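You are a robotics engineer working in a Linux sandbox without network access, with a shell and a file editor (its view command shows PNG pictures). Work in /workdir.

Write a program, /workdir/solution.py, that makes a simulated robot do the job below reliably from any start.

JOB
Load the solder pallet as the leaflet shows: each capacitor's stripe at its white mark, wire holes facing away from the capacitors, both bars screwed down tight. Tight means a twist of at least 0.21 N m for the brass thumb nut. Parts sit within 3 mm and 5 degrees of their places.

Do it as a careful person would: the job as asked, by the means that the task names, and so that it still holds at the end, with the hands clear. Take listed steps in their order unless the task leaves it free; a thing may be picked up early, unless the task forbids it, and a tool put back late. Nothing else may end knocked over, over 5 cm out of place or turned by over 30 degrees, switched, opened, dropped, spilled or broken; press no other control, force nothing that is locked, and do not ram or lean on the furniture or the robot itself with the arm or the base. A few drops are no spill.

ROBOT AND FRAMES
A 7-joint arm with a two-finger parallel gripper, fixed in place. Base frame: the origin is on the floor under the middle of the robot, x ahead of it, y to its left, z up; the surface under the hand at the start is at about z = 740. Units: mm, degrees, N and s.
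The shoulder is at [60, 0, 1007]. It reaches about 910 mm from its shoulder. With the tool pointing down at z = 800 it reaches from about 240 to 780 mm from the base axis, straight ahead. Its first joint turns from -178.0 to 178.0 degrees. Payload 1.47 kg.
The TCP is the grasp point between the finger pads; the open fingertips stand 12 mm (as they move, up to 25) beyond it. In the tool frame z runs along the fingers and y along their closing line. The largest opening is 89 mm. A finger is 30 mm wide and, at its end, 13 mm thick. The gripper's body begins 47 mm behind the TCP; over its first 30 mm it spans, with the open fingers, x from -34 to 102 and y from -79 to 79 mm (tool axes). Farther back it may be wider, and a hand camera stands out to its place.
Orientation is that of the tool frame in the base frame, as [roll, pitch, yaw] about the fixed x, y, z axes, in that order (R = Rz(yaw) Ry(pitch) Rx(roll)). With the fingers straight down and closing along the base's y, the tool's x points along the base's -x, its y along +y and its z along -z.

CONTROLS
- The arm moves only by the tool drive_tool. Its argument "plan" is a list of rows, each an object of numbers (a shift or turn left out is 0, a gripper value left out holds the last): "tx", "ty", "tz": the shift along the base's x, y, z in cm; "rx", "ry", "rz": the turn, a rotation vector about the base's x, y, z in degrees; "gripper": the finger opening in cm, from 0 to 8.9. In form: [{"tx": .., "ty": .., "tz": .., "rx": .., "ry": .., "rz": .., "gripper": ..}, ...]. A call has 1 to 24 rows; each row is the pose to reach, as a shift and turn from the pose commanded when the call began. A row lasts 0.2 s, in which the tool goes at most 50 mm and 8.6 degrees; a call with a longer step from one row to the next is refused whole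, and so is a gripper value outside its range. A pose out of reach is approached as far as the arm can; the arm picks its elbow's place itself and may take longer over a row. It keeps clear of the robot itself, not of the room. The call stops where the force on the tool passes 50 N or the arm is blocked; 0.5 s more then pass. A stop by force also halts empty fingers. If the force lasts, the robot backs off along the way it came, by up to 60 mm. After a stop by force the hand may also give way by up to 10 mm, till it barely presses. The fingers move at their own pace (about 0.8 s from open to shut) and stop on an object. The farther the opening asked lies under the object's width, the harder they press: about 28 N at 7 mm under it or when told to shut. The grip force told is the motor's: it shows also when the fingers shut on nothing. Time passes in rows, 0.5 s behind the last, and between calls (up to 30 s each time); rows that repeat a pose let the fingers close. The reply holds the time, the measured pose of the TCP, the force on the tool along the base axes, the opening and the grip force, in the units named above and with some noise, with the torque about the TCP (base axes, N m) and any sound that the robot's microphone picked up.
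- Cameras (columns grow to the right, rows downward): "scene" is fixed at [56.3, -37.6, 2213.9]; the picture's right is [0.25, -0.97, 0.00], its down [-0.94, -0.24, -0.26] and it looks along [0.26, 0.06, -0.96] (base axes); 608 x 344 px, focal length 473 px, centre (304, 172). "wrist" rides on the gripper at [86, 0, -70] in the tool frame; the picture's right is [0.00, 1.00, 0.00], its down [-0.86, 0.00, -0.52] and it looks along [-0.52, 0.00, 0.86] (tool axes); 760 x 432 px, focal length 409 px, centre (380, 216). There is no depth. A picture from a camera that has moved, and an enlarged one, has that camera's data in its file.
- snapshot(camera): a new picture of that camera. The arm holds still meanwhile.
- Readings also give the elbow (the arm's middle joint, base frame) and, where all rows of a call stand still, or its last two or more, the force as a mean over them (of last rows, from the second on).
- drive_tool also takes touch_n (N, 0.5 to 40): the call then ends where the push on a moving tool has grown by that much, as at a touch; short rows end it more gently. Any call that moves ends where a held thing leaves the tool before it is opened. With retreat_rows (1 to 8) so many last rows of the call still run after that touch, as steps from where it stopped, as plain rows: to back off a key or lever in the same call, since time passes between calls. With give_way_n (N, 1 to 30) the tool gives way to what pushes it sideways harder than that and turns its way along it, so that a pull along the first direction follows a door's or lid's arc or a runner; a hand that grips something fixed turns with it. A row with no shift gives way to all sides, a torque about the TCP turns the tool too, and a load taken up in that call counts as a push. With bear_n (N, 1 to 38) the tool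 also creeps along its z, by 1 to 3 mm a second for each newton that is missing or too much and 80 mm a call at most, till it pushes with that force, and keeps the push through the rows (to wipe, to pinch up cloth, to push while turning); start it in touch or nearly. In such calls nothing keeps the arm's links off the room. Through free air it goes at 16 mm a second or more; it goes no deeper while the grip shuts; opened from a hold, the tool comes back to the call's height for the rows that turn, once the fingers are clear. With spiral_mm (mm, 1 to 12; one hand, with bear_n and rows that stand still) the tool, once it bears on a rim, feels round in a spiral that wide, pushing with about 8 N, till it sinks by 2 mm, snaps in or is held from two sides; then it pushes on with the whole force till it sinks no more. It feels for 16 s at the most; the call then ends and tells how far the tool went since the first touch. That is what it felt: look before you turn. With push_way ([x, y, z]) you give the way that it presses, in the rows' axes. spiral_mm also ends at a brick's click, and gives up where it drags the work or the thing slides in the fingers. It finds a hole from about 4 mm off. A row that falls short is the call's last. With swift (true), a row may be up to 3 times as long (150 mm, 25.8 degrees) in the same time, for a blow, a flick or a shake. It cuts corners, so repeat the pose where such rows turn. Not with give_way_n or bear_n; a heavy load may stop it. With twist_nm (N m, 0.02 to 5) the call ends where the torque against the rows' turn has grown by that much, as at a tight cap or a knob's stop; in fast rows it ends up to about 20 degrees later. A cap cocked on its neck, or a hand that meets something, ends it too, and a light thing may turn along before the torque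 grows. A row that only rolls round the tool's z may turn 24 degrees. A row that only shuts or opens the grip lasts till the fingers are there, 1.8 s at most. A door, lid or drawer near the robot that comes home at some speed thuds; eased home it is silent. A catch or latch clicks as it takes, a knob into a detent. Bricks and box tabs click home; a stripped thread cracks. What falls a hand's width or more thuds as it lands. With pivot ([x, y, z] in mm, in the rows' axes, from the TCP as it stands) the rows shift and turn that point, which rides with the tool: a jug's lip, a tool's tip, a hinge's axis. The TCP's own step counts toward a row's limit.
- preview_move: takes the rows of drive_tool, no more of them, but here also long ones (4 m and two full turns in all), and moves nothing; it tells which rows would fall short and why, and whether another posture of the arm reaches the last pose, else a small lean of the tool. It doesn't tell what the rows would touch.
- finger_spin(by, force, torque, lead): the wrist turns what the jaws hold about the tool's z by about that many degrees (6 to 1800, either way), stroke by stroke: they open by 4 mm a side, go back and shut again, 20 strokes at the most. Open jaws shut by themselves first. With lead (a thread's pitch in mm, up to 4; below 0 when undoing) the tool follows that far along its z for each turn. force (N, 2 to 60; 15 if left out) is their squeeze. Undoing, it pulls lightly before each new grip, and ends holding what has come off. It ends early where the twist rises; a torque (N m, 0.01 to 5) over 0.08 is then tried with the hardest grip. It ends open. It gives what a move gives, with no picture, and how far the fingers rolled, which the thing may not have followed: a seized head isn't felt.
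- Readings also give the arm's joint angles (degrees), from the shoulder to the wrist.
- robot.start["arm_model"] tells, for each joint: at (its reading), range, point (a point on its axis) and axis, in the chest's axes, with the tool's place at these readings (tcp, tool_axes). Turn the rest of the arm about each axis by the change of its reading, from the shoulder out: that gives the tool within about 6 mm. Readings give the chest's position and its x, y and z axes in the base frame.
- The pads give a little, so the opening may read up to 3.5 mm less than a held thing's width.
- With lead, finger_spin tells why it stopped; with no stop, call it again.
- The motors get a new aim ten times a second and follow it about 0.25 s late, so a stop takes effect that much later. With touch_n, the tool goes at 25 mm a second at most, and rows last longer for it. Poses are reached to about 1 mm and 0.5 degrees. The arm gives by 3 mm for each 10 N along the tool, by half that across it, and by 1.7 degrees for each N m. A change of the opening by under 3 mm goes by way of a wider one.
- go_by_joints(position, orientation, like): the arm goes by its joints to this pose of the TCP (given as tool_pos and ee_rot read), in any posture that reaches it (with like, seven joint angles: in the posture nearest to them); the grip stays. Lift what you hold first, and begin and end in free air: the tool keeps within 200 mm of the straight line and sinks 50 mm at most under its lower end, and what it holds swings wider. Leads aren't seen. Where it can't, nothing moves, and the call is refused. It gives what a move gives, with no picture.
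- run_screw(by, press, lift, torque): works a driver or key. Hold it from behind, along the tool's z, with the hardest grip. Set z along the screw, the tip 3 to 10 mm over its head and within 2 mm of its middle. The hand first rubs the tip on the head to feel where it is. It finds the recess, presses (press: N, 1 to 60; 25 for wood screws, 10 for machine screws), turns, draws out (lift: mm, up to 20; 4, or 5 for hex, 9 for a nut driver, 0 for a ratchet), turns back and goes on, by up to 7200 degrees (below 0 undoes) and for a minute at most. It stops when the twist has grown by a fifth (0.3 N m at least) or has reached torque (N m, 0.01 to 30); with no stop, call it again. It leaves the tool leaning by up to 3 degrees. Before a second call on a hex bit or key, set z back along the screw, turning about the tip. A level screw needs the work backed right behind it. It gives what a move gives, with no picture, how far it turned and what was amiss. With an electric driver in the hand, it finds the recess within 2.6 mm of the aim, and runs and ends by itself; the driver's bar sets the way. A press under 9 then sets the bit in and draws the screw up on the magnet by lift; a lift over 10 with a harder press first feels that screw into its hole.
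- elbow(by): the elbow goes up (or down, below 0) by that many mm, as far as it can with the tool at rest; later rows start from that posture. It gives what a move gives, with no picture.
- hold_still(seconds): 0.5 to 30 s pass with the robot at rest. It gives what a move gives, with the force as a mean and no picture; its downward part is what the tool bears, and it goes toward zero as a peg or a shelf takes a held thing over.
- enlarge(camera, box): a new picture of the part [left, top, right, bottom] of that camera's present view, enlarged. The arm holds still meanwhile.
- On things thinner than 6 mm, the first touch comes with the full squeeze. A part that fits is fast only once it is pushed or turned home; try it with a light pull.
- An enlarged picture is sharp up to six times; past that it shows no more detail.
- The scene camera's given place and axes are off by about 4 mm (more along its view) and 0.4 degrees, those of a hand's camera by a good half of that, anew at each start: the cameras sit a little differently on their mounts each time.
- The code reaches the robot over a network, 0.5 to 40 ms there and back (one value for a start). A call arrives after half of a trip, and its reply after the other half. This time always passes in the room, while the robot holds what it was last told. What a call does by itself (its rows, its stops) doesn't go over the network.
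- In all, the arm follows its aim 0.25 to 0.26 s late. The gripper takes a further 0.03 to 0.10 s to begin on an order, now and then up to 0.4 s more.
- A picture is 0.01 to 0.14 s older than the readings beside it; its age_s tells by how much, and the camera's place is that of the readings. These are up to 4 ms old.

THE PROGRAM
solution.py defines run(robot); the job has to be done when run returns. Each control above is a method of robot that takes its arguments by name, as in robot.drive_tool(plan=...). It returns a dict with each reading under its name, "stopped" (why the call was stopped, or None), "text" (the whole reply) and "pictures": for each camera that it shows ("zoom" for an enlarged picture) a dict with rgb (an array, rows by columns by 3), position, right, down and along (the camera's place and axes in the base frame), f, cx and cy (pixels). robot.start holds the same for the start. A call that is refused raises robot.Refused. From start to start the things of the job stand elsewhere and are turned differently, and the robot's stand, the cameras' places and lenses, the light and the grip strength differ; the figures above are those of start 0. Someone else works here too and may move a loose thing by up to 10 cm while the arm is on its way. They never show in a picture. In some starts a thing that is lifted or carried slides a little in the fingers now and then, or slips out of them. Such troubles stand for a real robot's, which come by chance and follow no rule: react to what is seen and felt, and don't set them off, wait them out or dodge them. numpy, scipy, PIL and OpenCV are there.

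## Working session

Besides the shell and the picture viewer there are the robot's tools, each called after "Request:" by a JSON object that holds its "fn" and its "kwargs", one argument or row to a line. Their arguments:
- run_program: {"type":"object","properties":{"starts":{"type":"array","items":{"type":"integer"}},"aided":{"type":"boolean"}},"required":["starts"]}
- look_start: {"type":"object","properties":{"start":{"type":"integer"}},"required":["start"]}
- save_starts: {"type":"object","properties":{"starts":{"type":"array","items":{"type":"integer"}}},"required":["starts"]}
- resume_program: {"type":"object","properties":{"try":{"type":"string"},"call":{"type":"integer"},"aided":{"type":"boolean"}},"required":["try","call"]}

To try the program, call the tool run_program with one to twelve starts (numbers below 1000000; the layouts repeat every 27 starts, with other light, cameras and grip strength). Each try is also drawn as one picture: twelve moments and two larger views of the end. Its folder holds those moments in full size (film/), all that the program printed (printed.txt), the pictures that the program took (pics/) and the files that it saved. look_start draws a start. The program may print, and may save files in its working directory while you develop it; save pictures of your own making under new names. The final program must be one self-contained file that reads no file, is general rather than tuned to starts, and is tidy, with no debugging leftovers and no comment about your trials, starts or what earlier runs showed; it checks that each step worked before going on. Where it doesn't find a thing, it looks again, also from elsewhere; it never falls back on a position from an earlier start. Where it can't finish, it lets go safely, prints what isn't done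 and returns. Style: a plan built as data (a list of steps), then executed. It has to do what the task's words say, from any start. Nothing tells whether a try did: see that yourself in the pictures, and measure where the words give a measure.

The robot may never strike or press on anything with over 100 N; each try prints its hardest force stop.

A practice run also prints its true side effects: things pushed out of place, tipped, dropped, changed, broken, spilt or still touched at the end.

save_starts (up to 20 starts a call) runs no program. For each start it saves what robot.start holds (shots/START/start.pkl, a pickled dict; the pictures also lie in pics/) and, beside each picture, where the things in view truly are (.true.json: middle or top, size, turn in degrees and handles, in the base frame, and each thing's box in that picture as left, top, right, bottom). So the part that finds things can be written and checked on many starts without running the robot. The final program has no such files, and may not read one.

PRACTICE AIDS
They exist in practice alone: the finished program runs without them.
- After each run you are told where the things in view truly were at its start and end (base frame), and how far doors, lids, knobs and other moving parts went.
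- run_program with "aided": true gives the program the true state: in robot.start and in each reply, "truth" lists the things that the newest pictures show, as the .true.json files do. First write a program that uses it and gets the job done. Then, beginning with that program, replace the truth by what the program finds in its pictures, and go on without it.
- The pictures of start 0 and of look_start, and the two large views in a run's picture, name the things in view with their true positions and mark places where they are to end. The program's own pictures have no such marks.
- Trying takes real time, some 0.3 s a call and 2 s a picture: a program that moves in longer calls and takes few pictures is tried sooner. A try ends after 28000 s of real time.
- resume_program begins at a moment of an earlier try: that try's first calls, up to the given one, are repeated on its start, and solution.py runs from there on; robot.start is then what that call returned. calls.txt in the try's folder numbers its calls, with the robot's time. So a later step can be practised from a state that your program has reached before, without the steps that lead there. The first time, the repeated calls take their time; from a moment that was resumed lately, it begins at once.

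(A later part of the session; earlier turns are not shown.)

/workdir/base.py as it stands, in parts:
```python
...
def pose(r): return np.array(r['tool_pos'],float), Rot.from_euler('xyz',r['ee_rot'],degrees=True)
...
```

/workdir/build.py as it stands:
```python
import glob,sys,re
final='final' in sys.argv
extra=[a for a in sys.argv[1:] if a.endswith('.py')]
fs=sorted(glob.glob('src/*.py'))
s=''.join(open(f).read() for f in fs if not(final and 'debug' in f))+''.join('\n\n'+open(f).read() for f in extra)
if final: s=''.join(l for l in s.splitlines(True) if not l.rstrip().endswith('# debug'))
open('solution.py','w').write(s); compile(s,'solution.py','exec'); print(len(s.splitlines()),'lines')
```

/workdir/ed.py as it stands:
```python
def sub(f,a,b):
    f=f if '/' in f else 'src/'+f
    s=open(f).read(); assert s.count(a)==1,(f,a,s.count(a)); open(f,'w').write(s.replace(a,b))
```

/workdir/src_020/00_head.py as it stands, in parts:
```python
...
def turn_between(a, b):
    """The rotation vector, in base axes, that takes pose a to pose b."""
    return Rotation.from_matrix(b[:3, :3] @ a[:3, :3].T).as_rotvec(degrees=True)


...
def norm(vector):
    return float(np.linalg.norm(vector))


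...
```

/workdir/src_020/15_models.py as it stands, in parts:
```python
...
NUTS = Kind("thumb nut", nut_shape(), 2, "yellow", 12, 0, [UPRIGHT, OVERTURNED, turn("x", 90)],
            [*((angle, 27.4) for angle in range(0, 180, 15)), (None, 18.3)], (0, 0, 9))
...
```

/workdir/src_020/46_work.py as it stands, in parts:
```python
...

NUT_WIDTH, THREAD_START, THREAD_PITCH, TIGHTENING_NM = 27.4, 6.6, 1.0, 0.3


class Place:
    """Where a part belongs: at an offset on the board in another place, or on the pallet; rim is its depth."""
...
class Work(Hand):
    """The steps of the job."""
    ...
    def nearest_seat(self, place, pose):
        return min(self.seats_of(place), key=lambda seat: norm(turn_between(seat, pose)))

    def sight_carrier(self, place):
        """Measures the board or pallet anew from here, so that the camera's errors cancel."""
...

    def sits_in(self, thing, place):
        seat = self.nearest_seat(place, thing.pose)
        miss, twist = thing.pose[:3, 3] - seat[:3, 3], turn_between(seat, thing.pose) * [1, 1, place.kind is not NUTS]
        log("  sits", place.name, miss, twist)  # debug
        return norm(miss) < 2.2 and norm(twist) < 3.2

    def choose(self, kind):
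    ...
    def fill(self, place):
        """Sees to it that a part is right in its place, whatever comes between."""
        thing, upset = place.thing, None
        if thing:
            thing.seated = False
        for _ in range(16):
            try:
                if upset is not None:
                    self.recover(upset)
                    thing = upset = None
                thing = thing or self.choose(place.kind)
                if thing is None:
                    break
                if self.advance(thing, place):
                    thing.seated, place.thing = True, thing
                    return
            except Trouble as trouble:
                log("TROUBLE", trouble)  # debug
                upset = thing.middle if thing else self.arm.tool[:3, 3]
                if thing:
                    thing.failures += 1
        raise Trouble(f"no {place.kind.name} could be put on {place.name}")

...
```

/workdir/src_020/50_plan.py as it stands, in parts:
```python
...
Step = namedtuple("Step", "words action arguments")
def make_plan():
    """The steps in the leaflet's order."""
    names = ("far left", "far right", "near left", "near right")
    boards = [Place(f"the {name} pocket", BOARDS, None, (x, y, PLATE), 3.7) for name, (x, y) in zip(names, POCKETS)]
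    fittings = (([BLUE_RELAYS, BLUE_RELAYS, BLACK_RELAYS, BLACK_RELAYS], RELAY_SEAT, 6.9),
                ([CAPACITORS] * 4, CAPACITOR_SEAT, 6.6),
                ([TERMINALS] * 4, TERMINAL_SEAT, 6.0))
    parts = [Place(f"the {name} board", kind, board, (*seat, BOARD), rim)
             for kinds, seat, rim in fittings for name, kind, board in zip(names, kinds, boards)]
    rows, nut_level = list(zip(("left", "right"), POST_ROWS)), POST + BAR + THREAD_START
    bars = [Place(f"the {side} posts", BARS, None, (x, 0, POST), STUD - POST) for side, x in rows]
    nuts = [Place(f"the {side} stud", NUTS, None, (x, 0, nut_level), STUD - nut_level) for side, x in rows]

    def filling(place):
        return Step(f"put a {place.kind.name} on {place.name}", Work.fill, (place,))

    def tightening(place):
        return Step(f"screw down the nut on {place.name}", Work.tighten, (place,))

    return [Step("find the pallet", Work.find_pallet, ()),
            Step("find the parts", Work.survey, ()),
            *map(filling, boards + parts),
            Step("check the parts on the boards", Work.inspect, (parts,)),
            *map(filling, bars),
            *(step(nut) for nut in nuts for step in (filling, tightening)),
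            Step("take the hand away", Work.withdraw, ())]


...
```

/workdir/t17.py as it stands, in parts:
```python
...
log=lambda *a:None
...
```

```bash
cd /workdir && python - <<'E'
from ed import sub
sub('46_work.py', '''    def sits_in(self, thing, place):
        seat = self.nearest_seat(place, thing.pose)
        miss, twist = thing.pose[:3, 3] - seat[:3, 3], turn_between(seat, thing.pose) * [1, 1, place.kind is not NUTS]
        log("  sits", place.name, miss, twist)  # debug
        return norm(miss) < 2.2 and norm(twist) < 3.2
''', '''    def misfit(self, thing, place):
        """How far a part is from its place, as a share of what may pass."""
        seat = self.nearest_seat(place, thing.pose)
        miss, twist = thing.pose[:3, 3] - seat[:3, 3], turn_between(seat, thing.pose) * [1, 1, place.kind is not NUTS]
        log("  sits", place.name, miss, twist)  # debug
        return max(norm(miss) / PLAY_MM, norm(twist) / PLAY_DEGREES)

    def sits_in(self, thing, place):
        """Whether the part under the hand is in its place; if it seems a little off, the place is measured anew."""
        misfit = self.misfit(thing, place)
        if 1 < misfit < 5:
            self.sight_carrier(place)
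            misfit = self.misfit(thing, place)
        return misfit <= 1
''')
sub('46_work.py', '''NUT_WIDTH, THREAD_START, THREAD_PITCH, TIGHTENING_NM = 27.4, 6.6, 1.0, 0.3
''', '''NUT_WIDTH, THREAD_START, THREAD_PITCH, TIGHTENING_NM = 27.4, 6.6, 1.0, 0.3
PLAY_MM, PLAY_DEGREES = 2.2, 3.2  # how far off a part may be seen to sit
MOST_MOVES = 30  # for one place
''')
sub('46_work.py', 'for _ in range(16):', 'for _ in range(MOST_MOVES):')
sub('50_plan.py', '''            *(step(nut) for nut in nuts for step in (filling, tightening)),
''', '''            *(step(nut) for nut in nuts for step in (filling, tightening)),
            Step("check the parts beside the bars", Work.inspect, (parts[4:],)),
''')
E
grep -n "def sight_carrier" -A16 src/46_work.py; python build.py && python chk.py | grep -v "unused local"
export OMP_NUM_THREADS=1 OPENBLAS_NUM_THREADS=1; (python t17.py 020 81 86 89 90 91 92 > /tmp/a.txt 2>&1 &  python t17.py 020 93 94 95 97 99 102 > /tmp/b.txt 2>&1; wait); cat /tmp/a.txt /tmp/b.txt | grep -v "tray follow" | cut -c1-330
```

```text
33:    def sight_carrier(self, place):
34-        """Measures the board or pallet anew from here, so that the camera's errors cancel."""
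35-        shape, pose = self.carrier_of(place)
36-        others = [body for body in self.scene.bodies(self.arm.tool[:3, 3]) if body[1] is not pose and body[0] is not PALLET]
37-        picture = self.eye.look()
38-        seen = refine(shape, pose, [picture], (1.5, 1.5, 0, 0, 0, 0.7), reach=1.8, others=others)
39-        edges = edge_agreement(shape, seen, [picture], others)
40-        log("  carrier", edges, (seen - pose)[:2, 3], turn_between(pose, seen)[2])  # debug
41-        if edges < FIRM:
42-            self.scene.follow(PALLET, [picture])
43-        elif place.carrier:
44-            place.carrier.thing.pose = seen
45-        else:
46-            self.scene.fixtures[PALLET] = seen
47-
48-    def press_home(self, place, seat, with_spiral):
49-        """Lowers the held part from above its seat, feeling for the bottom; gives how high it stays."""
2039 lines
unused {'_pickle', 'run'}
unused methods set()
81  0.82 (-287.1 29.9 -0.0 | -0.3 lean 0.0) e0.89 0.73 (-38.7 270.3 0.0 | -1.5 lean 0.0) e0.86 35s
    [('board', [0.91, 0.85, 0.89, 0.85]), ('bar', [0.9, 0.86]), ('orange ', [0.9]), ('blue re', [0.87, 0.86]), ('thumb n', [0.79, 0.86]), ('termina', [0.81, 0.9, 0.81, 0.79]), ('black r', [0.6, 0.71]), ('capacit', [0.72, 0.69, 0.69, 0.78])]
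    miss black power relay [451.0, 306.0, 767.0] 0 4.1
86  0.73 (-285.7 29.4 0.0 | -0.3 lean 0.0) e0.83 0.56 (-69.8 288.7 0.0 | -4.9 lean 0.0) e0.86 39s
    [('board', [0.86, 0.79, 0.85, 0.79]), ('bar', [0.87, 0.72]), ('orange ', [0.9]), ('blue re', [0.73, 0.79]), ('thumb n', [0.77, 0.74]), ('termina', [0.79, 0.71, 0.76, 0.74]), ('black r', [0.77, 0.69]), ('capacit', [0.64, 0.58, 0.33, 0.69])]
89  0.76 (-292.6 32.3 0.0 | -0.2 lean 0.0) e0.88 0.70 (-17.5 303.8 0.0 | 1.8 lean 0.0) e0.86 35s
    [('board', [0.86, 0.89, 0.85, 0.84]), ('bar', [0.52, 0.88]), ('orange ', [0.87]), ('blue re', [0.87, 0.77]), ('thumb n', [0.75, 0.78]), ('termina', [0.86, 0.83, 0.81, 0.82]), ('black r', [0.7, 0.75]), ('capacit', [0.65, 0.64, 0.57, 0.57])]
90  0.74 (-294.6 36.0 0.0 | 0.0 lean 0.0) e0.86 0.69 (20.3 290.5 0.0 | 4.9 lean 0.0) e0.86 37s
    [('board', [0.87, 0.85, 0.91, 0.86]), ('bar', [0.93, 0.61]), ('orange ', [0.9]), ('blue re', [0.74, 0.58]), ('thumb n', [0.76, 0.77]), ('termina', [0.8, 0.81, 0.82, 0.75]), ('black r', [0.81, 0.77]), ('capacit', [0.76, 0.67, 0.55, 0.6])]
91  0.80 (-294.8 36.6 0.0 | -0.0 lean 0.0) e0.88 0.72 (-39.5 291.9 0.0 | 0.3 lean 0.0) e0.83 40s
    [('board', [0.86, 0.88, 0.9, 0.91]), ('bar', [0.38, np.float64(0.57)]), ('orange ', [0.89]), ('blue re', [0.88, 0.81]), ('thumb n', [0.8, 0.82]), ('termina', [0.84, 0.72, 0.83, 0.69]), ('black r', [0.82, 0.71]), ('capacit', [0.53, 0.69, 0.72, 0.72])]
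92  0.64 (-295.2 36.0 0.0 | -0.1 lean 0.0) e0.77 0.55 (-8.9 306.6 0.0 | -0.2 lean 0.0) e0.83 42s
    [('board', [0.8, 0.75, 0.76, 0.77]), ('bar', [0.78, 0.66]), ('orange ', [0.85]), ('blue re', [0.82, 0.84]), ('thumb n', [0.68, 0.69]), ('termina', [0.62, 0.62, 0.72, 0.76]), ('black r', [0.64, 0.55]), ('capacit', [0.5, 0.57, 0.34, 0.4])]
93  0.77 (-293.1 40.7 0.0 | -1.4 lean 0.0) e0.88 0.60 (78.1 281.7 0.0 | 1.1 lean 0.0) e0.80 34s
    [('board', [0.89, 0.82, 0.85, 0.81]), ('bar', [0.82, 0.9]), ('orange ', [0.91]), ('blue re', [0.84, 0.81]), ('thumb n', [0.79, 0.73]), ('termina', [0.77, 0.77, 0.85, 0.81]), ('black r', [0.77, 0.8]), ('capacit', [0.75, 0.63, 0.65, 0.47])]
94  0.70 (-294.9 36.5 0.0 | -0.0 lean 0.0) e0.81 0.69 (-20.0 284.0 0.0 | 0.8 lean 0.0) e0.85 33s
    [('board', [0.84, 0.79, 0.79, 0.8]), ('bar', [0.81, 0.84]), ('orange ', [0.88]), ('blue re', [0.85, 0.85]), ('thumb n', [0.72, 0.7]), ('termina', [0.77, 0.71, 0.68, 0.76]), ('black r', [0.54, 0.92]), ('capacit', [0.64, 0.57, 0.57, 0.5])]
    miss black power relay [451.0, 284.0, 767.0] 0 4.2
95  0.77 (-292.7 21.8 -0.0 | 0.3 lean 0.0) e0.89 0.58 (-106.2 303.3 0.0 | -3.0 lean 0.0) e0.83 36s
    [('board', [0.9, 0.89, 0.86, 0.85]), ('bar', [0.89, 0.8]), ('orange ', [0.88]), ('blue re', [0.86, 0.8]), ('thumb n', [0.8, 0.86]), ('termina', [0.83, 0.91, 0.88, 0.82]), ('black r', [0.86, 0.83]), ('capacit', [0.77, 0.76, 0.69, 0.6])]
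97  0.78 (-295.0 36.2 -0.0 | -0.0 lean 0.0) e0.84 0.77 (-11.9 299.2 0.0 | -1.8 lean 0.0) e0.87 35s
    [('board', [0.85, 0.82, 0.82, 0.85]), ('bar', [0.81, 0.64]), ('orange ', [0.9]), ('blue re', [0.72, 0.83]), ('thumb n', [0.72, 0.69]), ('termina', [0.71, 0.78, 0.74, 0.75]), ('black r', [0.75, 0.63]), ('capacit', [0.65, 0.61, 0.62, 0.6])]
99  0.77 (-289.5 29.7 0.0 | 0.6 lean 0.0) e0.88 0.62 (74.3 283.2 0.0 | -1.6 lean 0.0) e0.83 36s
    [('board', [0.92, 0.89, 0.89, 0.88]), ('bar', [0.9, np.float64(0.69)]), ('orange ', [0.9]), ('blue re', [0.73, 0.88]), ('thumb n', [0.79, 0.71]), ('termina', [0.88, 0.82, 0.78, 0.83]), ('black r', [0.82, 0.73]), ('capacit', [0.72, 0.66, 0.64, 0.71])]
102  0.74 (-287.8 39.9 0.0 | -0.1 lean 0.0) e0.82 0.68 (67.7 300.7 0.0 | 0.4 lean 0.0) e0.80 41s
    [('board', [0.8, 0.8, 0.81, 0.85]), ('bar', [0.74, 0.89]), ('orange ', [0.86]), ('blue re', [0.65, 0.77]), ('thumb n', [0.75, 0.75]), ('termina', [0.72, 0.81, 0.8, 0.8]), ('black r', [0.81, 0.77]), ('capacit', [0.71, 0.58, 0.54, 0.53])]
```

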